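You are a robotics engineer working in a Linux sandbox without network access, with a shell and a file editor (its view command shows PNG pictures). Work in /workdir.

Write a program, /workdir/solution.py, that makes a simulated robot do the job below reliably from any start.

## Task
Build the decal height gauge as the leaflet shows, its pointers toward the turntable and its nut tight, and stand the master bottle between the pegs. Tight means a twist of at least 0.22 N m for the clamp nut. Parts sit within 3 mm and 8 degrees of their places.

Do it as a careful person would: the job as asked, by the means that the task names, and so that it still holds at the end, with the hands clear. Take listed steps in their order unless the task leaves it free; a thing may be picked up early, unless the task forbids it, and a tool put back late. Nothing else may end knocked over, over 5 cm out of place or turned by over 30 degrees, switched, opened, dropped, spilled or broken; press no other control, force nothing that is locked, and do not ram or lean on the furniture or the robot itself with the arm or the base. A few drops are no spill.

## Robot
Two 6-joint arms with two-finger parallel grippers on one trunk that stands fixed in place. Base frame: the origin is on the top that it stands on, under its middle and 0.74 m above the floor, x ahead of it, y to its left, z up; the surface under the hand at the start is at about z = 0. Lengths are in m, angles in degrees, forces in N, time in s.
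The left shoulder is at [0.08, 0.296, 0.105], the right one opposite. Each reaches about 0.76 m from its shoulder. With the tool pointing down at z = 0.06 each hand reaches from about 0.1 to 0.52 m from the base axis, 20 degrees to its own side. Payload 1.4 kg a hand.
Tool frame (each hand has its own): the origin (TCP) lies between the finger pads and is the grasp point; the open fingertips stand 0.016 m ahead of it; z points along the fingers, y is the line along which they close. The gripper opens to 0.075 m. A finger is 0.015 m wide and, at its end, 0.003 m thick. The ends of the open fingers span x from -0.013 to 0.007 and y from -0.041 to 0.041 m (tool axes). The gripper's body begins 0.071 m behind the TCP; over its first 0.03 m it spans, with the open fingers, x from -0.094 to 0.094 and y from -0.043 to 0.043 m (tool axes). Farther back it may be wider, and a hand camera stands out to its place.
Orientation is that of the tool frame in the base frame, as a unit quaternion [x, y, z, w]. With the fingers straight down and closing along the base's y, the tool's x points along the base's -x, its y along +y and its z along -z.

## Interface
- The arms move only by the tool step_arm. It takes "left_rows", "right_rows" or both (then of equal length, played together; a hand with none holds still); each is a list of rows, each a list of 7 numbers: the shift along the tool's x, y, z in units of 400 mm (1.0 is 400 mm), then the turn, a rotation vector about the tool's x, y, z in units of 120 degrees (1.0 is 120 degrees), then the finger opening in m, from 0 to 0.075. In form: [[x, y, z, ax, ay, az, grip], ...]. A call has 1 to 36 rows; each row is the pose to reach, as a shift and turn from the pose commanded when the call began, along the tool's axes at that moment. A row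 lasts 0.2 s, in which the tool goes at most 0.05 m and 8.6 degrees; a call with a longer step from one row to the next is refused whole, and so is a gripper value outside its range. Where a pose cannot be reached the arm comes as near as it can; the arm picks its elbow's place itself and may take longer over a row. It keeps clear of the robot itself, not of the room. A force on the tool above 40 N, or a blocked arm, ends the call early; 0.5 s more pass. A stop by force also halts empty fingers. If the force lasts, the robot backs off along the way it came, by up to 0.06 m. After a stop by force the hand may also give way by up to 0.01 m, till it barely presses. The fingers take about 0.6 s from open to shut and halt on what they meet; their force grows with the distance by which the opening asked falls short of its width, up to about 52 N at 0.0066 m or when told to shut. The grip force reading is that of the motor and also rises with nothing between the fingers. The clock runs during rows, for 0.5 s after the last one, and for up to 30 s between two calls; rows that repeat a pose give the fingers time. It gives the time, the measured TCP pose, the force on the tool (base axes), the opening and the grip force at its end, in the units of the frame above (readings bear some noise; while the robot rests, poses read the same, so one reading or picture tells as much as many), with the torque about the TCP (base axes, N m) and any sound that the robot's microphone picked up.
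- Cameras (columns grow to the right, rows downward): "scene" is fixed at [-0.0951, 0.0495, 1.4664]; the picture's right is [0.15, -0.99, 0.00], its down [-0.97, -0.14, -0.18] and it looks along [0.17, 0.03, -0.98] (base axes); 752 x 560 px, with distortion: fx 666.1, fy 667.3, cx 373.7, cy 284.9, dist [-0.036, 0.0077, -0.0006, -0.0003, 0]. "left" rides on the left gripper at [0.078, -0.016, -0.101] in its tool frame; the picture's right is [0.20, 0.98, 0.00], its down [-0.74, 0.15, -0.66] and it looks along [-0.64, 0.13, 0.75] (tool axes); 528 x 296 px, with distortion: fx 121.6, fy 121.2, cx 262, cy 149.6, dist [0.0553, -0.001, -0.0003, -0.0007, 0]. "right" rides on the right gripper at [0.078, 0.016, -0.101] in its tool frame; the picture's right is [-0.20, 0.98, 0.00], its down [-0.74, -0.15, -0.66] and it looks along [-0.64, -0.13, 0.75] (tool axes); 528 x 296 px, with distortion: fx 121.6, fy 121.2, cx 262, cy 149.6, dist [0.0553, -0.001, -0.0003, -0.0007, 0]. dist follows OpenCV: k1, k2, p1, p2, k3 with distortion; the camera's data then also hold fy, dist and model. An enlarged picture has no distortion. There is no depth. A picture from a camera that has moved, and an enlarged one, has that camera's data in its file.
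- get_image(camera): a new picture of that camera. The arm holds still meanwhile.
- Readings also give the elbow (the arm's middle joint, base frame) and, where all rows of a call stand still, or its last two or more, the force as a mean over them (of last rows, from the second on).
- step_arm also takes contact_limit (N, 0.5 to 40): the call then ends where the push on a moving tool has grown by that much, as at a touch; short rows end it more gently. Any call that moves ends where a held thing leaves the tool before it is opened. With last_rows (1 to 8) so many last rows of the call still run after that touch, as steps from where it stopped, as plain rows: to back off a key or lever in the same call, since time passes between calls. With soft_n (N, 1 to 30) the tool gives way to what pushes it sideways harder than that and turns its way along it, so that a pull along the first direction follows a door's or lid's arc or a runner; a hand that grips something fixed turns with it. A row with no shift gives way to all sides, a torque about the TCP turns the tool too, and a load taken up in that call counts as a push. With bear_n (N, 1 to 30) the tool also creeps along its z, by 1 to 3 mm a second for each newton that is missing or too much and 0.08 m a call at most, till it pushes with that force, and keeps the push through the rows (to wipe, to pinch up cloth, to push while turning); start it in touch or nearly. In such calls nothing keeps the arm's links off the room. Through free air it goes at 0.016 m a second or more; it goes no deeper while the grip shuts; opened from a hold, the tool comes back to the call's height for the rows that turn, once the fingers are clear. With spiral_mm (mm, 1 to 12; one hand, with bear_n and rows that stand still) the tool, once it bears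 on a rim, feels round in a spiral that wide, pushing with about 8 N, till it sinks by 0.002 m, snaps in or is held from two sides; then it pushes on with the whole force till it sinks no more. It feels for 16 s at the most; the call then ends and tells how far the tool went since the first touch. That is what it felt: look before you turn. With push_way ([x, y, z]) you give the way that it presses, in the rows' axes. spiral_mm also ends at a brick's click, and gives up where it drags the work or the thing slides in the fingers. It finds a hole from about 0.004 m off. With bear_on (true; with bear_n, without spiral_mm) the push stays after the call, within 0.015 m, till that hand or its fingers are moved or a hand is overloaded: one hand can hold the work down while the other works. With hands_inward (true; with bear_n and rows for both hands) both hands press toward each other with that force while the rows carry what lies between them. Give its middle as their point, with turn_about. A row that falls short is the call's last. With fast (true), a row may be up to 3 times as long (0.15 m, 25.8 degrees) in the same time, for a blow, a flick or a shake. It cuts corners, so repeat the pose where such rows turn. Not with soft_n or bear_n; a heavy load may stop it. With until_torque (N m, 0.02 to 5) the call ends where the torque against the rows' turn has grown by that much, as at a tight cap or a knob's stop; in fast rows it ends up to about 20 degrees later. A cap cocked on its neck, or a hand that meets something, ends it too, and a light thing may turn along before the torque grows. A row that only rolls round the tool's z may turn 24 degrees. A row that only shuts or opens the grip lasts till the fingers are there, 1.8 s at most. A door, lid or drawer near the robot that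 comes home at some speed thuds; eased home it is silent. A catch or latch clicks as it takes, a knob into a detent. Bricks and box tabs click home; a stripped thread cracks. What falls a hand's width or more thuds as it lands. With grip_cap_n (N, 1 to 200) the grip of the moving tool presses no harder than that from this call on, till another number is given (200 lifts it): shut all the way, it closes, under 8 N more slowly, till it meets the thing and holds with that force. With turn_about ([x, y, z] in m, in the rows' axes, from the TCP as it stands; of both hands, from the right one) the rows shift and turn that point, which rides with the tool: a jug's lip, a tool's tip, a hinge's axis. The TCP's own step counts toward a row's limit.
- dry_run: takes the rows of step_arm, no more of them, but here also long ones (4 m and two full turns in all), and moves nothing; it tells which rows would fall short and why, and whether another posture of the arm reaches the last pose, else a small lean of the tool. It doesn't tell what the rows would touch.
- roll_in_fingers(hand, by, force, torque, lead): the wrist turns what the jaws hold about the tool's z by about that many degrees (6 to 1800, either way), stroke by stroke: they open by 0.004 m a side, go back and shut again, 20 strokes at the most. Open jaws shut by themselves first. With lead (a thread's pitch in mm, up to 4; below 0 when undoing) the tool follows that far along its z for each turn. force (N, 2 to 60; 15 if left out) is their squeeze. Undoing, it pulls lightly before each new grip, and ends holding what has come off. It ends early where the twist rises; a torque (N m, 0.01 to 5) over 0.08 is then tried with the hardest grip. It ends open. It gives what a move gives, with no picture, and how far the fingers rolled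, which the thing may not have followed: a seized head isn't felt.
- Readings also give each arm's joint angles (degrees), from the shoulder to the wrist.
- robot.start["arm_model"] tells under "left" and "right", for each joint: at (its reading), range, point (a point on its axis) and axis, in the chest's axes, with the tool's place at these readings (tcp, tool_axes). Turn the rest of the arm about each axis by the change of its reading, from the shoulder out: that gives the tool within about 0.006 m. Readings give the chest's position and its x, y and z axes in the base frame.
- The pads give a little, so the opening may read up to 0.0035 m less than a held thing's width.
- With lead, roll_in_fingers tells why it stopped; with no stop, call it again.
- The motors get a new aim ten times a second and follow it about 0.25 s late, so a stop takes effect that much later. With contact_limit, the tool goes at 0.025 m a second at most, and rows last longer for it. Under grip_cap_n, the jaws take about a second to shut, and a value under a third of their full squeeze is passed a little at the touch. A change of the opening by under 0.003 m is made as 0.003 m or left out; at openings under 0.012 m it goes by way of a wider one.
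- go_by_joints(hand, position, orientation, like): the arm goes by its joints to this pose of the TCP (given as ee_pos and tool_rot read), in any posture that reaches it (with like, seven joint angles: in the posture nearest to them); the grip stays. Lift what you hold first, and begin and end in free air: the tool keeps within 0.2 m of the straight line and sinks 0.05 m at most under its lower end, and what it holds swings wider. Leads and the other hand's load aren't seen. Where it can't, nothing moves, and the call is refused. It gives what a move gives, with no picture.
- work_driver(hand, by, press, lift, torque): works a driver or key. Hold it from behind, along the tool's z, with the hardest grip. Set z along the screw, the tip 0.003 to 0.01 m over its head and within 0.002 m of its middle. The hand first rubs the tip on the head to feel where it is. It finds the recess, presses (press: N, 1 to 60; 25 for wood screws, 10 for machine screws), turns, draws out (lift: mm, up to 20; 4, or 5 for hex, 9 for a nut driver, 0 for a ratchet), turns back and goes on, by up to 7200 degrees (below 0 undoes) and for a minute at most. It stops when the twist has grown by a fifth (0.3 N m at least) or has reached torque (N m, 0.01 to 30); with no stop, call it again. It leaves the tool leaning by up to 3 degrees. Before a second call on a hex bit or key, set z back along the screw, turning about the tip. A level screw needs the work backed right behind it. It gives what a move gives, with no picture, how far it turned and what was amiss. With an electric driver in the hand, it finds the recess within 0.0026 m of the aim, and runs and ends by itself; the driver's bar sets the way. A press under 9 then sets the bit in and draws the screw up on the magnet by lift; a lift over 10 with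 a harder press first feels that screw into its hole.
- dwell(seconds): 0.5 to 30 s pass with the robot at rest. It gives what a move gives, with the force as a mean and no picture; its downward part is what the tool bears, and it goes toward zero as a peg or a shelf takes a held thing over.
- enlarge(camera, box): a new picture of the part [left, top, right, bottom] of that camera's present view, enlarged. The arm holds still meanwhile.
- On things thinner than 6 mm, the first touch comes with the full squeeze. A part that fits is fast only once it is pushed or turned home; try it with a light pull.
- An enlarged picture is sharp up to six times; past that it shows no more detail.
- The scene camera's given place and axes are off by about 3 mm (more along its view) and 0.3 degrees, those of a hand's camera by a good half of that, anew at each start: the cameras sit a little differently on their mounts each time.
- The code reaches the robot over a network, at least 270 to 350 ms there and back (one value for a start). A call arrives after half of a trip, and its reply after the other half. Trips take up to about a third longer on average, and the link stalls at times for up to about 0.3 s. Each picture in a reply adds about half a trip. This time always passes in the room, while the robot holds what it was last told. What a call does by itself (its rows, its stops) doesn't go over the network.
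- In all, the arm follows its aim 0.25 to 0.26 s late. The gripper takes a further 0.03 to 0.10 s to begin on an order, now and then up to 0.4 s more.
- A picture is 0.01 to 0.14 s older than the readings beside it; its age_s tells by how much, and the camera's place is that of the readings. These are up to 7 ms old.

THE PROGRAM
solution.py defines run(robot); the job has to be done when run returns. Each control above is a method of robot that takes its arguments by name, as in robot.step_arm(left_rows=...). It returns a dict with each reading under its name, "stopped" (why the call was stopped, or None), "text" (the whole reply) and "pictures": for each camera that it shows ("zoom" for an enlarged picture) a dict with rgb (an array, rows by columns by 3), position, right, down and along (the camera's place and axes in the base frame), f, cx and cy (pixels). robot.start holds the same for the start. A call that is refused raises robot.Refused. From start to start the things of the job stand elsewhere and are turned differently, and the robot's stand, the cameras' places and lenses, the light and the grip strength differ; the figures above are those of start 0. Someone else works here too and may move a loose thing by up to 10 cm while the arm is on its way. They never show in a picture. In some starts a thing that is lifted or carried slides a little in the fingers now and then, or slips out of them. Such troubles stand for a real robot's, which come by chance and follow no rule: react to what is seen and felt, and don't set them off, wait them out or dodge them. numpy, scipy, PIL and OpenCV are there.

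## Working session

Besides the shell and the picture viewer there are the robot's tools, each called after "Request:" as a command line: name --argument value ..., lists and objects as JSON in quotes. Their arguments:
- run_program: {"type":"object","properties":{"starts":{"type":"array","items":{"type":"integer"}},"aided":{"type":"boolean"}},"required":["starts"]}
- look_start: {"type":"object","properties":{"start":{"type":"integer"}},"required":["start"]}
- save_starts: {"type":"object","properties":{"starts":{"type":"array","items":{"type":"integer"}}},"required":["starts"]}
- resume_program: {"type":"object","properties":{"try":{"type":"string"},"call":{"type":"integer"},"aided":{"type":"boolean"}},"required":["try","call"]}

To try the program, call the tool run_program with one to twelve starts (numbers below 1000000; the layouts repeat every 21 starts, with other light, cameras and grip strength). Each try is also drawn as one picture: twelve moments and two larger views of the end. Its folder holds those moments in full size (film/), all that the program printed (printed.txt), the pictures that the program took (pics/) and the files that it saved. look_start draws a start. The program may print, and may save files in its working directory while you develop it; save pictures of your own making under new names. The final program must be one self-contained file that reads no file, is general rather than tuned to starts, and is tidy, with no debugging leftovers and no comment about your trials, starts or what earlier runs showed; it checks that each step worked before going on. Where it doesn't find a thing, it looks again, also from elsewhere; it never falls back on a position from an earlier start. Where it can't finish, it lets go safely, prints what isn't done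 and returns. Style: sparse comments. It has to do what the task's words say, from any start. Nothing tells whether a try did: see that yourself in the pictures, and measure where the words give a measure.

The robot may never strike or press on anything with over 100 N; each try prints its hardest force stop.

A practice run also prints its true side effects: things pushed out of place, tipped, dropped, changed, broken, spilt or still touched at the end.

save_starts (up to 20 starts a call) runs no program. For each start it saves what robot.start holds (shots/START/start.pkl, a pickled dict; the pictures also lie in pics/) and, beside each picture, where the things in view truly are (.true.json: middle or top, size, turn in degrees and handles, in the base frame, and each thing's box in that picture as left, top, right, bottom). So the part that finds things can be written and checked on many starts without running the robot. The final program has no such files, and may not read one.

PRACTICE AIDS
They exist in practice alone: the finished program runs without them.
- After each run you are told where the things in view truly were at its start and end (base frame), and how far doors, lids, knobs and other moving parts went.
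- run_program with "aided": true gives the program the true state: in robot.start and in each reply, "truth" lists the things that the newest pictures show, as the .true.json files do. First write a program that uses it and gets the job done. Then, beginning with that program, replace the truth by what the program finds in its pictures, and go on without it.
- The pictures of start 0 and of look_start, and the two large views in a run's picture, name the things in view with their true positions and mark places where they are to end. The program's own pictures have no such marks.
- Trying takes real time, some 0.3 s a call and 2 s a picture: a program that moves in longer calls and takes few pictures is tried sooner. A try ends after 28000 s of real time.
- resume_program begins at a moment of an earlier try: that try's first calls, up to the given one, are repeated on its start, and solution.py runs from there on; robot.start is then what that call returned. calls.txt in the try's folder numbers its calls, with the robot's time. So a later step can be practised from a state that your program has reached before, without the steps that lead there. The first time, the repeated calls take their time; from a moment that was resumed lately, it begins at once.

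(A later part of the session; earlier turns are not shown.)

```bash
cd /workdir; ls; wc -l src/* dev/*; cat build.py
```

```text
build.py
dev
pics
runs
shots
solution.py
src
start0
    141 src/a_kin.py
    173 src/b_shapes.py
    300 src/c_vision.py
    203 src/d_model.py
    223 src/e_sight.py
    130 src/f_arm.py
    250 src/g_room.py
    176 src/h_job.py
    175 src/i_build.py
      8 dev/an7.py
     49 dev/bundle.py
   1782 dev/colours.pkl
     26 dev/colours.py
     32 dev/data.py
     22 dev/dbg.py
     25 dev/det.py
     28 dev/e1.py
     15 dev/e2.py
     25 dev/e3.py
     24 dev/e4.py
     16 dev/e5.py
     28 dev/e6.py
     28 dev/e7.py
     24 dev/e8.py
     50 dev/fing.py
     14 dev/hs.py
    142 dev/kin.py
     13 dev/lf.py
      3 dev/lg.sh
     23 dev/meas.py
     69 dev/mesh.py
     11 dev/mont.py
     31 dev/plan.py
     41 dev/ref.py
     19 dev/rv.py
     61 dev/shapes.py
     51 dev/t.py
     14 dev/top.py
   1656 dev/true.pkl
    189 dev/vis.py
    138 dev/w.py
     43 dev/x0.py
   6471 total
import glob,sys
parts=[]
for f in sorted(glob.glob('/workdir/src/[a-z]_*.py'))+sys.argv[1:]:
    s=open(f).read()
    if '# ---\n' in s: s=s.split('# ---\n',1)[1]
    parts.append(s.strip('\n'))
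open('/workdir/solution.py','w').write('\n\n\n'.join(parts)+'\n')
```

```bash
cd /workdir; cat src/a_* src/b_*
```

```text
"""Builds the decal height gauge and stands the master bottle on its turntable."""
import math
from collections import namedtuple

import cv2
import numpy as np
from scipy.spatial.transform import Rotation

EX, EY, EZ = np.eye(3)
DEG = math.pi / 180
MM = 0.001


class Trouble(Exception):
    """A step did not work."""


# Geometry. Most of it takes single values and stacks of them alike.

def turns(axis, angle):
    c, s = np.cos(angle), np.sin(angle)
    R = np.zeros(np.shape(angle) + (3, 3))
    i, j = (axis + 1) % 3, (axis + 2) % 3
    R[..., axis, axis] = 1
    R[..., i, i] = R[..., j, j] = c
    R[..., j, i], R[..., i, j] = s, -s
    return R


def pose(R=np.eye(3), p=(0, 0, 0)):
    T = np.zeros(np.broadcast_shapes(np.shape(R)[:-2], np.shape(p)[:-1]) + (4, 4))
    T[..., :3, :3], T[..., :3, 3], T[..., 3, 3] = R, p, 1
    return T


def shift(x=0.0, y=0.0, z=0.0):
    return pose(p=np.stack(np.broadcast_arrays(x, y, z), -1))


def spin(angle, axis=2):
    return pose(turns(axis, angle))


def inv(T):
    R = np.swapaxes(T[..., :3, :3], -1, -2)
    return pose(R, -(R @ T[..., :3, 3:])[..., 0])


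def apply(T, P):
    return np.asarray(P) @ np.swapaxes(T[..., :3, :3], -1, -2) + (T[:3, 3] if T.ndim == 2 else T[..., None, :3, 3])


def rot(v):
    return cv2.Rodrigues(np.array(v, float))[0]


def rotvec(R):
    v = np.array([R[2, 1] - R[1, 2], R[0, 2] - R[2, 0], R[1, 0] - R[0, 1]]) / 2
    s = norm(v)
    return v * math.atan2(s, (R[0, 0] + R[1, 1] + R[2, 2] - 1) / 2) / s if s > 1e-12 else v


def from_quaternion(q):
    v = np.array(q[:3], float)
    return rot(v * 2 * math.atan2(norm(v), q[3]) / max(norm(v), 1e-12))


def twist(x):
    return pose(rot(x[3:]), x[:3])


def screw(T):
    """Carries a small motion (shift, turn) out of the frame T into the frame that T is given in."""
    A = np.zeros((6, 6))
    A[:3, :3] = A[3:, 3:] = T[:3, :3]
    A[:3, 3:] = np.cross(T[:3, 3], T[:3, :3].T).T
    return A


def norm(v):
    return np.sqrt(np.square(v).sum(-1))


def wrap(a, period=2 * math.pi):
    return (a + period / 2) % period - period / 2


def yaw_of(T):
    return math.atan2(T[1, 0], T[0, 0])


def spread(shift_mm, turn_deg):
    return np.concatenate([np.broadcast_to(shift_mm, 3) * MM, np.broadcast_to(turn_deg, 3) * DEG])


# The arms' kinematics.

SIDE = {'left': 1.0, 'right': -1.0}
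UPPER, FORE, FORE_UP, WRIST, HAND, HAND_OFF = 0.264, 0.245, 0.06, 0.074, 0.1663, 0.044
JOINT_AXES = (2, 1, 1, 1, 2, 0)
JOINT_PLACES = ((0, 0, 0), (0.02, 0, 0), (0, 0, UPPER), (FORE, 0, FORE_UP), (WRIST, 0, 0), (0, 0, 0))
TOOL = pose(turns(1, math.pi / 2), (HAND, 0, -HAND_OFF))


def links(q):
    """The frames of five links and the tool, seen from the arm's root."""
    frames = [spin(q[..., 0])]
    for j in range(1, 6):
        frames.append(frames[-1] @ pose(turns(JOINT_AXES[j], q[..., j]), JOINT_PLACES[j]))
    frames[5] = frames[5] @ TOOL
    return np.stack(frames, -3)


def joint_lines(frames):
    return frames[[0, 1, 2, 3, 4, 4], :3, 3], frames[[0, 1, 2, 3, 4, 4], :3, JOINT_AXES]


def jacobian(frames, point):
    P, A = joint_lines(frames)
    return np.vstack([np.cross(A, point - P).T, A.T])


def solve_joints(T):
    """Joint angles for a tool pose seen from the root, whatever their limits; NaN where it is out of reach."""
    wrist = T @ inv(TOOL)
    w = wrist[..., :3, 3]
    swing, out = np.arctan2(w[..., 1], w[..., 0]), norm(w[..., :2])
    M = turns(2, -swing) @ wrist[..., :3, :3]
    pitch = wrap(np.arctan2(-M[..., 2, 0], M[..., 0, 0]) - math.pi / 2) + math.pi / 2
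    r, z = out - 0.02 - WRIST * np.cos(pitch), w[..., 2] + WRIST * np.sin(pitch)
    d, fore = np.hypot(r, z), math.hypot(FORE, FORE_UP)
    with np.errstate(invalid='ignore'):
        upper = np.arctan2(r, z) - np.arccos((UPPER ** 2 + d * d - fore ** 2) / (2 * UPPER * d))
    lower = math.atan2(FORE_UP, FORE) - np.arctan2(z - UPPER * np.cos(upper), r - UPPER * np.sin(upper))
    return np.stack([swing, upper, lower - upper, pitch - lower, np.arcsin(np.clip(M[..., 1, 0], -1, 1)),
                     np.arctan2(-M[..., 1, 2], M[..., 1, 1])], -1)


def aimed(heading, tilt):
    """The tool's turn with fingers down, closing across the heading, their tips leaning that way by the tilt."""
    return spin(heading) @ spin(math.pi - tilt, 1)
from a_kin import *
# ---
# Shapes, in mm. A part's origin is on its axis, at its foot.

def lathe(profile, n=32):
    """Faces swept by a (radius, height) outline that runs outward, upward, then inward; n = 4 gives a square."""
    angles = (np.arange(n + 1) + 0.5) * 2 * math.pi / n
    ring = np.stack([np.cos(angles), np.sin(angles)], 1) * (math.sqrt(2) if n == 4 else 1)
    faces = []
    for (r0, z0), (r1, z1) in zip(profile, profile[1:]):
        for u, v in zip(ring, ring[1:]):
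            quad = [(*(v * r0), z0), (*(v * r1), z1), (*(u * r1), z1), (*(u * r0), z0)]
            faces.append(np.array(quad[:3] if r0 == 0 else quad[:2] + quad[3:] if r1 == 0 else quad))
    return faces


def tube(outer, inner, z0, z1, cut_out, cut_in, n=32):
    profile = [(inner + cut_in, z0), (outer - cut_out, z0), (outer, z0 + cut_out), (outer, z1 - cut_out),
               (outer - cut_out, z1), (inner + cut_in, z1), (inner, z1 - cut_in), (inner, z0 + cut_in),
               (inner + cut_in, z0)]
    return lathe([p for p, q in zip(profile, [None] + profile) if p != q], n)


def loft(rings):
    rings = [np.array(ring, float) for ring in rings]
    walls = [np.array([a[i - 1], a[i], b[i], b[i - 1]]) for a, b in zip(rings, rings[1:]) for i in range(len(a))]
    return walls + [rings[-1], rings[0][::-1]]


def prism(outline, z0, z1):
    return loft([[(x, y, z) for x, y in outline] for z in (z0, z1)])


def block(x0, x1, y0, y1, z0, z1):
    return prism([(x0, y0), (x1, y0), (x1, y1), (x0, y1)], z0, z1)


def moved(faces, T):
    return [apply(T, f) for f in faces]


class Shape:
    """Faces that hide what lies behind them, edges that may show in a picture, and points spread over the skin."""

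    def __init__(self, *bodies, marks=()):
        triangles, edges = [], []
        for k, faces in enumerate(bodies + tuple(marks)):
            shared = {}
            for f in faces:
                normal = np.cross(f, np.roll(f, -1, 0)).sum(0)
                if k < len(bodies):
                    triangles += [f[[0, i, i + 1]] for i in range(1, len(f) - 1)]
                corners = [tuple(p) for p in np.round(f, 3) + 0.0]
                for a, b in zip(corners, corners[1:] + corners[:1]):
                    shared.setdefault((min(a, b), max(a, b)), []).append(normal / norm(normal))
            edges += [[a, b, *n] for (a, b), n in shared.items() if len(n) == 2 and n[0] @ n[1] < 0.9999]
        edges = np.array(edges)
        self.triangles = V = np.array(triangles) * MM
        self.a, self.b, self.n0, self.n1 = edges[:, 0] * MM, edges[:, 1] * MM, edges[:, 2], edges[:, 3]
        self.bend = np.arccos(np.clip((self.n0 * self.n1).sum(1), -1, 1))
        self.low, self.high = V.min((0, 1)), V.max((0, 1))
        self.middle = (self.low + self.high) / 2
        self.radius = norm(V - self.middle).max()
        area = np.cross(V[:, 1] - V[:, 0], V[:, 2] - V[:, 0])
        dice = np.random.default_rng(0)
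        k = np.searchsorted(np.cumsum(norm(area)), (np.arange(240) + 0.5) / 240 * norm(area).sum())
        self.skin = (V[k] * dice.dirichlet([2, 2, 2], len(k))[..., None]).sum(1)
        self.skin_normals = area[k] / norm(area[k])[:, None]


def box(x0, x1, y0, y1, z0, z1):
    return (x0 + x1) / 2, (y0 + y1) / 2, (z0 + z1) / 2, (x1 - x0) / 2, (y1 - y0) / 2, (z1 - z0) / 2, 0


def drum(r, z0, z1, x=0):
    return x, 0, (z0 + z1) / 2, r, r, (z1 - z0) / 2, 1


class Kind:
    """A sort of thing: its look, a spot that shows well, rough solids, symmetry (0 folds: round), rests and grips."""

    def __init__(self, shape, colour, spot, solids, folds=0, two_sided=False, rests=(), width=0, grips=(), floor=0):
        self.shape, self.colour, self.folds, self.two_sided = shape, colour, folds, two_sided
        self.spot, self.spot_size = np.array(spot[:3]) * MM, spot[3] * MM
        self.solids = np.array(solids, float) * ([MM] * 6 + [1])
        self.height = shape.high[2]
        self.rests = [np.eye(4)] + [shift(z=z * MM) @ spin(tip * DEG, axis) @ shift(z=-at * MM)
                                    for axis, tip, at, z in rests]
        self.width, self.floor = width * MM, floor * MM
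        self.grips = [(ahead * MM, z * MM, heading * DEG) for ahead, z, heading in grips]


def ring(colour, outer, inner, height, cut_out=0.5, cut_in=1.0, marks=()):
    return Kind(Shape(tube(outer, inner, 0, height, cut_out, cut_in), marks=marks), colour, (0, 0, 0.6 * height, 1.2 * outer),
                [drum(outer, 0, height)], 0, True, [(1, 90, height / 2, outer)], 2 * outer,
                [(0, min(height - 6, 0.65 * height), 0)])


SPINDLE, SOCKET, PEG_CIRCLE = 40, -68, 43
SPACERS = {'yellow': 16, 'green': 28, 'orange': 46, 'purple': 20}
QUARTERS = spin(np.arange(4) * math.pi / 2)


def make_kinds():
    slab = loft([[(x * (110 - cut), y * (70 - cut), z) for x, y in ((-1, -1), (1, -1), (1, 1), (-1, 1))]
                 for cut, z in ((0, 0.6), (0, 11.2), (0.8, 12))])
    screw_head = lathe([(0, 0), (4.6, 0), (4.6, 0.3), (0, 0.31)], 16)
    plate = Shape(slab, moved(lathe([(0, 0), (6, 0), (6, 32.4), (4.4, 34), (0, 34)], 24), shift(SPINDLE)),
                  moved(tube(18, 8.3, -2, 32, 0, 1.2, 4), shift(SOCKET)),
                  marks=[moved(screw_head, shift(x, y, 12.6)) for x in (-98, 98) for y in (-58, 58)])
    hole = moved(lathe([(5.8, 14), (4.9, 14.01), (4.3, 13.4), (4.3, 12)], 16), shift(PEG_CIRCLE))
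    spoke = [(20.2, -11, 0), (55, -11, 0), (55, 0, 0), (55, 11, 0), (20.2, 11, 0), (18.6, 13.5, 0), (16.3, 16.3, 0), (13.5, 18.6, 0)]
    star = apply(QUARTERS, spoke).reshape(-1, 3)
    bore = star / norm(star)[:, None]
    rings = (11.4 * bore, star, star + 14 * EZ, 11.4 * bore + 14 * EZ, 10.4 * bore + 13 * EZ, 10.4 * bore + EZ, 11.4 * bore)
    cross = Shape(loft(rings)[:-2], marks=[moved(hole, T) for T in QUARTERS])
    peg = Shape(lathe([(0, 0), (3, 0), (4, 1), (4, 11), (7, 11), (7, 22.6), (4.5, 27), (0, 27)], 24))
    column = Shape(lathe([(0, 0), (6.8, 0), (8, 1.2), (8, 20)], 4), lathe([(0, 19), (15, 19), (15, 24), (0, 24)]),
                   lathe([(6, 23), (6, 177), (4, 181), (0, 181)], 4),
                   lathe([(4, 180), (4, 204.8), (2.8, 206), (0, 206)], 24))
    pointer = Shape(tube(15, 6.35, 0, 12, 0, 1.5, 4), prism([(14, -8.2), (54, -3), (64, 0), (54, 3), (14, 8.2)], 3, 9))
    nut = Shape(lathe([(4, 0), (12, 0), (12, 8), (17.6, 8), (17.6, 21), (4, 21), (4, 0)]))
    bottle = Shape(lathe([(0, 0), (31.5, 0), (33.3, 3), (35.6, 40), (39.7, 120), (40.6, 148), (39.3, 160), (35.3, 168),
                          (31, 171.7), (26, 174.3), (16.6, 178.3), (16.6, 207.5), (0, 207.5)], 40))
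    lean = spin(-60.7 * DEG, 0)
    leaflet = Shape(moved(block(-210, 210, -308, 0, -2, 0), lean), marks=[moved(block(-191, -83, -85, -13, 0, 0.1), lean)])
    leaflet.skin = apply(lean, [(x, y, 0) for x in (-186, -175, -165, -92) for y in range(-78, -15, 6)]) * MM
    leaflet.skin_normals = np.tile(lean[:3, 2], (len(leaflet.skin), 1))
    kinds = {
        'plate': Kind(plate, 'blue', (0, 0, 12, 80), [box(-110, 110, -70, 70, 0, 12), drum(6, 0, 34, SPINDLE),
                                      box(SOCKET - 18, SOCKET + 18, -18, 18, 0, 32)], 1),
        'leaflet': Kind(leaflet, 'blue', (-137, -24, 43, 55), [box(-210, 210, -200, -z * 151 / 269, z, z + 15) for z in range(0, 270, 15)], 1),
        'rack': Kind(Shape(block(-95, 95, -20, 20, 0, 14)), 'wood', (0, 0, 14, 50), [box(-95, 95, -20, 20, 0, 14)], 2),
        'holder': Kind(Shape(block(-40, 40, -25, 25, 0, 5), tube(20, 8.4, -2, 26, 0, 1.5, 4)), 'wood',
                       (0, 0, 12, 32), [box(-40, 40, -25, 25, 0, 6), box(-20, 20, -20, 20, 0, 26)], 2),
        'bottle': Kind(bottle, 'red', (0, 0, 130, 55), [drum(36, 0, 45), drum(40.6, 45, 168), drum(33, 168, 176), drum(16.6, 176, 208)],
                       rests=[(1, 87.1, 100, 38.6)], width=33, grips=[(0, 190, 0)], floor=179),
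        'bush': ring('bronze', 10, 6.4, 22, 0.8, 0.8),
        'bearing': ring('steel', 22, 10.4, 11, marks=[lathe([(21, 3.85), (22, 3.85), (22, 7.15), (21, 7.15)])]),
        'cross': Kind(cross, 'black', (0, 0, 12, 40), [drum(23, 0, 14), box(-55, 55, -11, 11, 0, 14), box(-11, 11, -55, 55, 0, 14)], 4,
                      width=47.5, grips=[(0, 7, 45)]),
        'peg': Kind(peg, 'white', (0, 0, 20, 9), [drum(4, 0, 11), drum(7, 11, 27)], rests=[(1, 90, 13.5, 7), (1, 180, 0, 27)],
                    width=14, grips=[(0, 18, 0)], floor=11),
        'column': Kind(column, 'steel', (0, 0, 24, 16), [box(-8, 8, -8, 8, 0, 19), drum(15, 19, 24), box(-6, 6, -6, 6, 24, 181),
                                         drum(4, 181, 206)], 4, rests=[(1, 93.3, 103, 10.3)], width=12,
                       grips=[(0, 163, 0), (0, 140, 0), (0, 110, 0)]),
        'washer': ring('steel', 15, 4.6, 9),
        'nut': Kind(nut, 'black', (0, 0, 16, 20), [drum(12, 0, 8), drum(18, 8, 21)], rests=[(1, 180, 0, 21), (1, 90, 10, 17.6)],
                    width=36, grips=[(0, 15, 0)], floor=6)}
    for colour, height in SPACERS.items():
        kinds[colour + ' spacer'] = ring(colour, 13, 9.05, height)
        kinds[colour + ' pointer'] = Kind(pointer, colour, (10, 0, 9, 22), [box(-15, 15, -15, 15, 0, 12), box(15, 40, -8, 8, 3, 9),
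                                                            box(40, 64, -5, 5, 3, 9)], 1, True, [(0, 90, 6, 15)],
                                          30, [(0, 6, 0), (0, 6, 180), (-16, 6, 90), (-16, 6, -90)])
    return kinds


KINDS = make_kinds()

# Cuts through a finger, in the tool's frame: z, from x, to x, inner y, outer y.
FINGER = np.array([(-61, -76, 5.9, 4.5, 25), (-42.6, -58, 5.9, 3.3, 20.3), (-12.5, -30, 5.9, 1.2, 7.55),
                   (0.4, -17.4, 5.9, 0.15, 5.3), (14.8, -4.8, 5.9, 0.25, 2.75)])
FINGER_RINGS = np.array([[(x0, y0, z), (x1, y0, z), (x1, y1, z), (x0, y1, z)] for z, x0, x1, y0, y1 in FINGER])
FINGERS = {side: Shape(loft(FINGER_RINGS[:, ::side] * [1, side, 1])) for side in (1, -1)}
PALM = Shape(block(-95, 8, -43, 43, -85, -59))


def clearance(points, T, solids):
    """How far each point lies from the nearest of the solids that stand at T; below zero within them."""
    d = np.abs(apply(inv(T), points)[..., None, :] - solids[:, :3])
    d[..., :2] = np.where(solids[:, 6:] > 0, norm(d[..., :2])[..., None] * [1, 0], d[..., :2])
    d -= solids[:, 3:6]
    return (norm(np.maximum(d, 0)) + np.minimum(d.max(-1), 0)).min(-1)
```

```bash
cd /workdir; cat src/c_* src/d_*
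```

```text
from b_shapes import *
# ---
# Pictures, and fitting shapes to what they show. Here a shape's pose T is given in the camera's frame.

def sample(image, uv):
    uv = np.asarray(uv, np.float32)
    values = cv2.remap(image, uv.reshape(len(uv), -1, 2), None, cv2.INTER_LINEAR, borderMode=cv2.BORDER_REPLICATE)
    return values.reshape(uv.shape[:-1] + image.shape[2:])


def hidden(X, shape, T):
    """Which of the points lie behind the shape."""
    out = np.zeros(len(X), bool)
    middle, depth = apply(T, shape.middle), norm(X)
    along = X @ middle / depth
    near = np.flatnonzero((middle @ middle - along ** 2 < shape.radius ** 2) & (along - shape.radius < depth))
    if len(near):
        V = apply(T, shape.triangles)
        sides = np.cross(V, np.roll(V, -1, 1))
        normal = sides.sum(1)
        offset = (normal * V[:, 0]).sum(1)
        front = offset < 0
        P = X[near] * (1 - 0.6 * MM / depth[near, None])
        hit = P @ normal[front].T < offset[front]
        for k in range(3):
            hit &= P @ sides[front, k].T <= 0
        out[near] = hit.any(1)
    return out


class Screens:
    """All that may stand between the camera and a shape: other shapes and balls."""

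    def __init__(self, shapes, centres, radii):
        self.shapes, self.centres, self.radii = shapes, centres, radii
        self.middles = np.array([apply(T, shape.middle) for shape, T in shapes]).reshape(-1, 3)
        self.sizes = np.array([shape.radius for shape, T in shapes])

    @staticmethod
    def crossed(X, centres, radii):
        depth = norm(X)[:, None]
        along = np.clip(X @ centres.T / depth, 0, depth)
        return np.square(centres).sum(1) - 2 * along * (X @ centres.T / depth) + along ** 2 < radii ** 2

    def hide(self, X):
        out = self.crossed(X, self.centres, self.radii).any(1)
        for k in np.flatnonzero(self.crossed(X, self.middles, self.sizes).any(0)):
            out[~out] = hidden(X[~out], *self.shapes[k])
        return out


# Hue (degrees, or None for a grey), least and most saturation, least and most shade; all against the bench top.
COLOURS = {'blue': (133, 0.2, 0.6, -1, 0.3), 'wood': (305, 0.22, 0.45, -0.6, 0.2), 'red': (358, 0.35, 2, -1.4, 0.2),
           'bronze': (299, 0.26, 0.7, -1.2, -0.25), 'yellow': (283, 0.4, 2, -0.9, 0.4), 'orange': (322, 0.42, 2, -1.1, 0.3),
           'green': (216, 0.38, 2, -1.2, 0.1), 'purple': (63, 0.28, 2, -1.1, 0.3),
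           'white': (None, 0, 0.085, -0.45, 1), 'steel': (None, 0, 0.075, -0.6, 0.6), 'black': (None, 0, 0.09, -2, -0.5)}


def within(value, low, high, soft):
    return np.clip(np.minimum(value - low, high - value) / soft + 1, 0, 1)


def likeness(logs, colour):
    """How much like the colour each pixel is, from the logarithms of its red, green and blue over the bench top's."""
    red, blue = (logs[..., k] - logs[..., 1] - 0.09 for k in (0, 2))
    hue, *limits = COLOURS[colour]
    like = within(np.hypot(red, blue), *limits[:2], 0.1 if hue else 0.03) * within(logs.mean(-1), *limits[2:], 0.15)
    if hue:
        like *= within(wrap(np.arctan2(blue, red) / DEG - hue, 360), -9, 9, 8)
    return like.astype(np.float32)


class View:
    """A picture without distortion."""

    def __init__(self, camera, rgb, f, centre):
        self.camera, self.rgb, self.f, self.centre = camera, rgb, float(f), np.array(centre, float)
        self.size = np.array(rgb.shape[1::-1])
        self.cache = {}

    def pixels(self, X):
        return X[..., :2] / np.maximum(X[..., 2:], MM) * self.f + self.centre

    def rays(self, uv):
        return np.concatenate([(uv - self.centre) / self.f, np.ones(uv.shape[:-1] + (1,))], -1)

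    def shows(self, X):
        uv = self.pixels(X)
        return ((uv > 2) & (uv < self.size - 3)).all(-1) & (X[..., 2] > 0.01)

    def part(self, X, radius, most=1000):
        """The part that shows all within the radius of a point, made smaller if over so many pixels wide."""
        uv = self.pixels(X + radius * np.vstack([np.eye(3), -np.eye(3)]))
        low = np.clip(uv.min(0) - 8, 0, self.size - 16).astype(int)
        high = np.clip(uv.max(0) + 8, low + 16, self.size).astype(int)
        k = math.ceil((high - low).max() / most)
        rgb = self.rgb[low[1]:high[1], low[0]:high[0]]
        if k > 1:
            rgb = cv2.resize(rgb, None, fx=1 / k, fy=1 / k, interpolation=cv2.INTER_AREA)
        return View(self.camera, rgb, self.f / k, (self.centre - low + 0.5) / k - 0.5)

    def logs(self, blur):
        return np.log(cv2.GaussianBlur(self.rgb.astype(np.float32), (0, 0), blur) + 30)

    def logs_at(self, X):
        if 'smooth' not in self.cache:
            self.cache['smooth'] = cv2.GaussianBlur(self.rgb, (0, 0), 1.0)
        return np.log(sample(self.cache['smooth'], self.pixels(X)).astype(np.float32) + 30)

    def likeness(self, colour):
        if colour not in self.cache:
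            self.cache[colour] = likeness(self.logs(1.0) - self.camera.bench, colour)
        return self.cache[colour]

    def slopes(self, blur):
        if blur not in self.cache:
            image = self.logs(blur)
            self.cache[blur] = [cv2.Sobel(image, cv2.CV_32F, *d, scale=blur / 8) for d in ((1, 0), (0, 1))]
        return self.cache[blur]

    def edge_maps(self):
        """For each of twelve directions, how clearly an edge runs across it at each pixel."""
        if 'edges' not in self.cache:
            gx, gy = self.slopes(1.5)
            xx, xy, yy = (cv2.transform(a * b, np.ones((1, 3))) for a, b in ((gx, gx), (gx, gy), (gy, gy)))
            self.cache['edges'] = []
            for a in np.arange(12) * math.pi / 12:
                c, s = math.cos(a), math.sin(a)
                across = np.maximum(c * c * xx + 2 * c * s * xy + s * s * yy, 0)
                g = np.maximum(np.sqrt(across) - 1.5 * np.sqrt(np.maximum(xx + yy - across, 0)), 0)
                self.cache['edges'].append(g / (g + 0.05))
        return self.cache['edges']

    def edge_offsets(self, uv, normal, reach):
        """For each point the offset along its normal to the likeliest edge, and how clear that edge is."""
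        blur = 0.8 if reach < 3.5 else 1.5
        step = max(0.5, blur / 2)
        t = np.arange(-int(reach / step) - 2, int(reach / step) + 3) * step
        gx, gy = (sample(g, uv[:, None] + t[:, None] * normal[:, None]) for g in self.slopes(blur))
        nx, ny = normal.T[:, :, None, None]
        g = np.maximum(norm(gx * nx + gy * ny) - norm(gx * ny - gy * nx), 0)
        before, mid, after = g[:, :-2], g[:, 1:-1], g[:, 2:]
        clear = mid ** 2 / (mid ** 2 + 0.03 ** 2) * ((mid >= before) & (mid > after))
        best = (clear * np.exp(-0.5 * (t[1:-1] / (0.6 * reach)) ** 2)).argmax(1)
        k = np.arange(len(uv)), best
        bend = np.minimum(before[k] - 2 * mid[k] + after[k], -1e-9)
        return t[1:-1][best] + step * np.clip(0.5 * (before[k] - after[k]) / bend, -1, 1), clear[k]

    def shift_scores(self, uv, normal, weight, reach):
        """The mean edge strength under the points for every shift of them by up to so many pixels."""
        bins = np.round(np.arctan2(normal[:, 1], normal[:, 0]) / (math.pi / 12)).astype(int) % 12
        return shifted_mean([self.edge_maps()[k] for k in bins], uv, weight, reach)


def stitch(views):
    """Joins views of one camera from one place."""
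    f = max(view.f for view in views)
    corners = np.array([[-view.centre, view.size - 1 - view.centre] / np.array(view.f / f) for view in views])
    low = corners[:, 0].min(0)
    rgb = np.zeros((*(corners[:, 1].max(0) - low).astype(int)[::-1], 3), np.uint8)
    for view, (corner, _) in zip(views, corners):
        cv2.warpAffine(view.rgb, np.c_[np.eye(2) * f / view.f, corner - low], rgb.shape[1::-1], rgb, cv2.INTER_LINEAR,
                       cv2.BORDER_TRANSPARENT)
    return View(views[0].camera, rgb, f, -low)


def shifted_mean(maps, uv, weight, reach):
    total = np.zeros((2 * reach + 1, 2 * reach + 1), np.float32)
    for image, (u, v), w in zip(maps, np.round(uv).astype(int).tolist(), weight.tolist()):
        u0, v0 = max(u - reach, 0), max(v - reach, 0)
        patch = image[v0:max(v + reach + 1, 0), u0:max(u + reach + 1, 0)]
        du, dv = u0 - u + reach, v0 - v + reach
        total[dv:dv + patch.shape[0], du:du + patch.shape[1]] += w * patch
    return total / weight.sum()


def facing(shape, T):
    """The points of a shape's skin that face the camera."""
    X = apply(T, shape.skin)
    X = X[(shape.skin_normals @ T[:3, :3].T * X).sum(1) < -0.25 * norm(X)]
    return X[~hidden(X, shape, T)]


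class Outline:
    """Points along those edges of a shape that a view should show."""

    def __init__(self, view, shape, T, screens=None):
        self.view = view
        eye = inv(T)[:3, 3]
        f0, f1 = ((eye - shape.a) * shape.n0).sum(1) > 0, ((eye - shape.a) * shape.n1).sum(1) > 0
        A, B = apply(T, shape.a), apply(T, shape.b)
        rim = f0 != f1
        keep = np.flatnonzero((rim | (f0 & (shape.bend > 0.5))) & (np.maximum(A[:, 2], B[:, 2]) > 0.01))
        ends = np.cumsum(np.minimum(norm(view.pixels(A[keep]) - view.pixels(B[keep])), 1500))
        s = np.arange(1.25, ends[-1] if len(keep) else 0, 2.5)
        i = np.searchsorted(ends, s)
        e = keep[i]
        way = shape.b[e] - shape.a[e]
        P = shape.b[e] - way * ((ends[i] - s) / np.diff(ends, prepend=0)[i])[:, None]
        X = apply(T, P)
        ok = np.flatnonzero(view.shows(X))
        framed = len(ok) / max(len(X), 1)
        ok = ok[::len(ok) // 500 + 1]
        ok = ok[~hidden(X[ok], shape, T)]
        count = len(ok)
        if screens:
            ok = ok[~screens.hide(X[ok])]
        self.share = framed * len(ok) / max(count, 1)
        self.P, self.way = P[ok], way[ok] / norm(way[ok])[:, None]
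        self.weight = np.where(rim[e], 1.0, np.where(shape.bend[e] > 1.2, 0.6, 0.3))[ok]

    def project(self, T):
        """The points' pixels, their normals, and how the pixels move with a small motion of the shape."""
        X = apply(T, self.P)
        uv = self.view.pixels(X)
        G = (T[:2, :3] - (X[:, :2] / X[:, 2:])[..., None] * T[2, :3]) * (self.view.f / X[:, 2, None, None])
        t = (G @ self.way[..., None])[..., 0]
        normal = np.stack([t[:, 1], -t[:, 0]], 1) / (norm(t)[:, None] + 1e-12)
        return uv, normal, np.concatenate([G, np.cross(self.P[:, None], G)], 2)


Fit = namedtuple('Fit', 'motion information pull score share count')
FEW = 16


def rough_fit(outline, T, C):
    """The small motion that lays the outline best on the picture's edges, by trying shifts of it."""
    view = outline.view
    uv, normal, F = outline.project(T)
    mean = F.mean(0)
    warp = (normal[:, None] @ (F - mean))[:, 0]
    values, vectors = np.linalg.eig(C @ warp.T @ warp / len(warp))
    size, way = math.sqrt(max(values.real.max(), 0)), vectors[:, values.real.argmax()].real
    way = way * size / (math.sqrt(np.square(warp @ way).mean()) + 1e-12)
    rest = C - np.outer(way, way)
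    shifts = mean @ rest @ mean.T + np.eye(2)
    reach = int(min(3 * math.sqrt(shifts.diagonal().max()) + 1, 90))
    grid = np.stack(np.meshgrid(*[np.arange(-reach, reach + 1)] * 2), -1)
    unlikely = (grid @ np.linalg.inv(shifts) * grid).sum(-1)
    tries, few = [], slice(None, None, len(uv) // 150 + 1)
    count = min(int(size / 1.2), 6)
    for amount in np.arange(-count, count + 1) * 2.5 / (count + 0.5):
        uv, normal, F = outline.project(T @ twist(way * amount))
        scores = view.shift_scores(uv[few], normal[few], outline.weight[few], reach) - 0.008 * (unlikely + amount ** 2)
        tries.append((scores.max(), amount, tuple(grid.reshape(-1, 2)[scores.argmax()])))
    score, amount, best = max(tries)
    return way * amount + rest @ mean.T @ np.linalg.solve(shifts - 0.9 * np.eye(2), best)


def fit(view, shape, T, C, screens):
    """Fits a shape whose pose is known up to a small motion of covariance C; None where too little of it shows."""
    outline = Outline(view, shape, T, screens)
    if len(outline.P) < FEW:
        return None
    uv, normal, F = outline.project(T)
    doubt = math.sqrt((F @ C * F).sum(2).mean())
    motion = rough_fit(outline, T, C) if doubt > 1.5 else np.zeros(6)
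    slack = max(1.2, 0.35 * MM * view.f / norm(apply(T, shape.middle)))
    for k, reach in enumerate((7, 5, 3.4, 2.6, 2.2, 2.2) if doubt > 1.5 else (3.4, 2.6, 2.2)):
        if doubt > 1.5 and k in (0, 3):
            outline = Outline(view, shape, T @ twist(motion), screens)
            if len(outline.P) < FEW:
                return None
        uv, normal, F = outline.project(T @ twist(motion))
        J = (normal[:, None] @ F)[:, 0]
        offset, clear = view.edge_offsets(uv, normal, max(reach, 1.3 * slack))
        weight = clear * outline.weight * min(1.0, 80 / len(J)) / (0.35 * reach) ** 2
        start = motion
        for scale in (0.5, 0.35, 0.25):
            miss = offset - J @ (motion - start)
            w = weight / (1 + (miss / (scale * reach)) ** 2) ** 2
            H, pull = J.T @ (J * w[:, None]), J.T @ (w * (offset + J @ start))
            motion = C @ np.linalg.solve(np.eye(6) + H @ C, pull)
    score = np.average(clear * (np.abs(miss) < slack), weights=outline.weight)
    return Fit(motion, H, pull, float(score), outline.share, len(J))


def evidence(found, C):
    """The logarithm of how likely a fit is where the motion has covariance C."""
    M = np.eye(6) + found.information @ C
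    return (found.pull @ C @ np.linalg.solve(M, found.pull) - np.linalg.slogdet(M)[1]) / 2


def around(view, shape, T, uv, normal):
    """Pixels just outside a shape's outline."""
    uv = np.concatenate([uv + 3.5 * normal, uv - 3.5 * normal])
    return uv[~hidden(view.rays(uv) * 5, shape, T)]


def slide_fit(view, kind, T, reach):
    """The score of edges and colour together for the best shift of a kind of thing, and that shift in pixels."""
    outline, skin = Outline(view, kind.shape, T), facing(kind.shape, T)
    if len(outline.P) < FEW or not len(skin):
        return 0.0, np.zeros(2)
    uv, normal, weight = (a[::len(outline.P) // 70 + 1] for a in (*outline.project(T)[:2], outline.weight))
    scores = view.shift_scores(uv, normal, weight, reach)
    for sign, uv in ((0.5, view.pixels(skin[::len(skin) // 24 + 1])), (-0.4, around(view, kind.shape, T, uv, normal))):
        if len(uv):
            scores += sign * shifted_mean([view.likeness(kind.colour)] * len(uv), uv, np.ones(len(uv)), reach)
    return float(scores.max()), np.array(np.unravel_index(scores.argmax(), scores.shape)[::-1]) - reach
from c_vision import *
# ---
# What is believed about the robot and the things. One Kalman filter holds small corrections to all of it.
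# Each locate() gives a pose in the base frame and the matrix that turns the corrections into its motion.

class Belief:
    SIZE = 260

    def __init__(self):
        self.x, self.P, self.used = np.zeros(self.SIZE), np.zeros((self.SIZE, self.SIZE)), 0

    def add(self, sigma):
        part = slice(self.used, self.used + len(sigma))
        self.used = part.stop
        self.fade(part, sigma, 0)
        return part

    def fade(self, part, sigma, keep):
        self.x[part] *= keep
        self.P[part] *= keep
        self.P[:, part] *= keep
        self.P[part, part] += (1 - keep ** 2) * np.diag(np.square(sigma))

    def update(self, A, C, found):
        """Takes in a fit of the motion A x, whose covariance before it, with noise, was C."""
        PA = self.P @ A.T
        gain = PA @ np.linalg.inv(np.eye(6) + found.information @ C)
        self.x += gain @ found.pull
        self.P -= gain @ found.information @ PA.T
        self.P = (self.P + self.P.T) / 2


class Frame:
    """A pose within a parent frame, with a correction about a pivot along the parent's axes."""

    def __init__(self, belief, parent, T, sigma):
        self.belief, self.part = belief, belief.add(sigma)
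        self.attach(parent, T, sigma)

    def attach(self, parent, T, sigma, pivot=None):
        self.parent, self.pivot = parent, pose(p=T[:3, 3] if pivot is None else pivot)
        self.rest = inv(self.pivot) @ T
        self.belief.fade(self.part, sigma, 0)

    @property
    def local(self):
        return self.pivot @ twist(self.belief.x[self.part]) @ self.rest

    @property
    def pose(self):
        return self.parent.pose @ self.local if self.parent else self.local

    def locate(self):
        T, S = self.parent.locate() if self.parent else (np.eye(4), np.zeros((6, Belief.SIZE)))
        S[:, self.part] = screw(T @ self.pivot @ pose(p=self.belief.x[self.part][:3]))
        return T @ self.local, S


class Thing(Frame):
    def __init__(self, belief, name, kind):
        super().__init__(belief, None, np.eye(4), np.zeros(6))
        self.name, self.kind = name, KINDS[kind]
        self.known = self.placed = False
        self.misses, self.play, self.vague = 0, np.zeros(6), 4 * MM * (name == 'leaflet')
        self.refuted = []

    def loosen(self, sigma):
        self.belief.P[self.part, self.part] += np.diag(np.square(sigma))

    @property
    def middle(self):
        return apply(self.pose, self.kind.shape.middle)


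class Camera(Frame):
    def __init__(self, belief, name, parent, picture, tool, sigma):
        U, _, V = np.linalg.svd(np.array([picture['right'], picture['down'], picture['along']], float).T)
        super().__init__(belief, parent, inv(tool) @ pose(U @ V, picture['position']), sigma)
        self.name, self.size = name, np.array(picture['rgb'].shape[1::-1])
        self.focal = np.array([picture['f'], picture.get('fy', picture['f'])])
        self.centre, self.lens = np.array([picture['cx'], picture['cy']]), picture.get('dist', (0, 0))
        self.bench = None

    def box(self, point, zoom):
        """The part of the picture, enlarged by zoom, that has the point as near its middle as may be."""
        X = apply(inv(self.pose), point)
        x = X[:2] / max(X[2], 0.3 * norm(X))
        uv = x * (1 + self.lens[0] * (x @ x) + self.lens[1] * (x @ x) ** 2) * self.focal + self.centre
        half = self.size / zoom / 2
        uv = np.clip(uv, half, self.size - half)
        return [*(uv - half), *(uv + half)]


def row_of_balls(link, a, b, radius, count):
    return [(link, *p, radius) for p in np.linspace(a, b, count)]


def arm_balls(side):
    """Balls that fill the arm, but for its fingers: link, centre and radius."""
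    lens = (87, -19 * side, -112)
    balls = [(0, 0, 0, -75, 46), (0, 20, 0, -12, 56), (2, 0, 0, 0, 58), (2, 25, 0, 55, 56), (3, 0, 0, 0, 46),
             (3, 38, 0, 40, 40), (3, 74, 0, 62, 45), (5, -85, 0, -95, 22), (5, *lens, 16.5)]
    balls += row_of_balls(1, (0, 0, 45), (0, 0, 225), 44, 6) + row_of_balls(2, (70, 0, 60), (210, 0, 60), 42, 5)
    balls += row_of_balls(4, (-12, 0, 0), (66, 0, 0), 33, 4) + row_of_balls(5, (-8, 0, -123), lens, 8, 9)[:-1]
    for y in (-34, -17, 0, 17, 34):
        balls += row_of_balls(5, (-86, y, -71), (-1, y, -71), 14, 6)
    return np.array(balls)


def finger_points():
    corners = FINGER_RINGS[:, [0, 1, 2, 3, 0]]
    points = []
    for z in (14.8, 11, 7, 2, -4, -11, -19, -28, -38, -49, -60):
        ring_ = np.array([[np.interp(z, FINGER[:, 0], corners[:, i, k]) for k in range(3)] for i in range(5)])
        for a, b in zip(ring_, ring_[1:]):
            points += list(np.linspace(a, b, int(norm(b - a) / (6 + (16 - z) / 5)) + 1, endpoint=False))
    return (np.array(points) + [0.6, 0, 1]) * MM


FINGER_POINTS = finger_points()
POST = np.array(row_of_balls(0, (0, 0, 110), (-157, 0, 547), 27, 16) + [(0, -150, 0, 610, 45), (0, -120, 0, 680, 85),
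                                                                        (0, 0, 0, 70, 50), (0, 0, 0, 20, 58)])[:, 1:] * MM


class ArmModel:
    """An arm as it truly stands: its readings, corrected for its mounting, joint offsets, play and sag."""
    DRIFT = np.array([0.1, 0.1, 0.12, 0.15, 0.15, 0.2]) * DEG

    def __init__(self, belief, hand, start):
        self.belief, self.hand, self.side = belief, hand, SIDE[hand]
        self.low = np.array([-159 - 12.5 * self.side, -86, -86, -86, -80, -116]) * DEG
        self.high = np.array([159 - 12.5 * self.side, 116, 83, 86.3, 80, 116]) * DEG
        self.origin = shift(0.06, 0.3 * self.side, 0.105)
        self.root = Frame(belief, None, self.origin, spread(4, 1.0))
        self.zeros = belief.add(np.array([0.3, 1.3, 1.3, 1.5, 1.5, 1.5]) * DEG)
        self.backlash = belief.add(np.array([0.15, 0.1, 0.1, 0.15, 0.2, 0.3]) * DEG)
        self.sag = belief.add(np.array([0, 0.1, 0.15, 0.4, 0.5, 0]) * DEG)
        self.drift = belief.add(self.DRIFT)
        self.q, self.lean, self.payload, self.cached = self.joints_of(start), np.zeros(6), 0.0, None
        self.gap = start[hand + '_finger_gap']
        self.camera = Camera(belief, hand, self, start['pictures'][hand], self.read_pose(start),
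                             spread((1.7, 1.7, 3), 0.17))
        self.fingers = Frame(belief, self, np.eye(4), spread((0.4, 0.15, 0.4), 0.2))
        balls = arm_balls(self.side)
        self.ball_links, self.ball_places, self.radii = balls[:, 0].astype(int), balls[:, 1:4] * MM, balls[:, 4] * MM

    def read_pose(self, reply):
        return pose(from_quaternion(reply[self.hand + '_tool_rot']), reply[self.hand + '_ee_pos'])

    def joints_of(self, reply):
        """The joint angles that best agree with all that a reply tells of the arm."""
        r, s = reply[self.hand + '_joint angles'], self.side
        q = np.array([-s * r[0], r[1], r[3] - 90, r[4], s * (r[5] - 90), -s * r[6]]) * DEG
        frames, T = self.origin @ links(q), self.read_pose(reply)
        J, elbow = jacobian(frames, frames[5, :3, 3]), jacobian(frames, frames[2, :3, 3])[:3] * [1, 1, 0, 0, 0, 0]
        miss = np.concatenate([T[:3, 3] - frames[5, :3, 3], rotvec(T[:3, :3] @ frames[5, :3, :3].T),
                               reply[self.hand + '_elbow'] - frames[2, :3, 3], np.zeros(6)])
        weight = 1 / np.repeat([1e-4, 1e-3, 1.5e-4, 8e-4], [3, 3, 3, 6])
        return q + np.linalg.lstsq(np.vstack([J, elbow, np.eye(6)]) * weight[:, None], miss * weight, rcond=None)[0]

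    def kept(self, q):
        return 0.97 * math.exp(-norm(q - self.q) / (25 * DEG))

    def take_reading(self, reply):
        q = self.joints_of(reply)
        if norm(q - self.q) > 0.1 * DEG:
            self.belief.fade(self.drift, self.DRIFT, self.kept(q))
        self.q, self.gap = q, reply[self.hand + '_finger_gap']

    def loads(self, q):
        """The moments of the arm's weight about its joints."""
        frames = links(q)
        centres = frames[2, :3, 3], frames[3, :3, 3], apply(frames[5], (-0.04, 0, -0.11)), frames[5, :3, 3]
        return sum(-weight * jacobian(frames, centre)[2] * (np.arange(6) <= last) for centre, weight, last
                   in zip(centres, (10, 7, 10, self.payload), (1, 2, 5, 5)))

    def offsets(self, q, lean, kept=1.0):
        x = self.belief.x
        return x[self.zeros] + x[self.backlash] * lean + x[self.sag] * self.loads(q) + x[self.drift] * kept

    @property
    def frames(self):
        key = self.q.tobytes(), self.lean.tobytes(), self.belief.x.tobytes()
        if self.cached is None or self.cached[0] != key:
            self.cached = key, self.root.pose @ links(self.q + self.offsets(self.q, self.lean)), self.loads(self.q)
        return self.cached[1]

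    @property
    def pose(self):
        return self.frames[5]

    def locate(self):
        S, J = self.root.locate()[1], jacobian(self.frames, np.zeros(3))
        S[:, self.zeros] = S[:, self.drift] = J
        S[:, self.backlash], S[:, self.sag] = J * self.lean, J * self.cached[2]
        return self.pose, S

    def balls(self, frames):
        T = frames[..., self.ball_links, :3, :]
        return (T[..., :3] @ self.ball_places[..., None])[..., 0] + T[..., 3]

    def finger_poses(self):
        return [(FINGERS[side], self.fingers.pose @ shift(y=side * self.gap / 2)) for side in (1, -1)]
```

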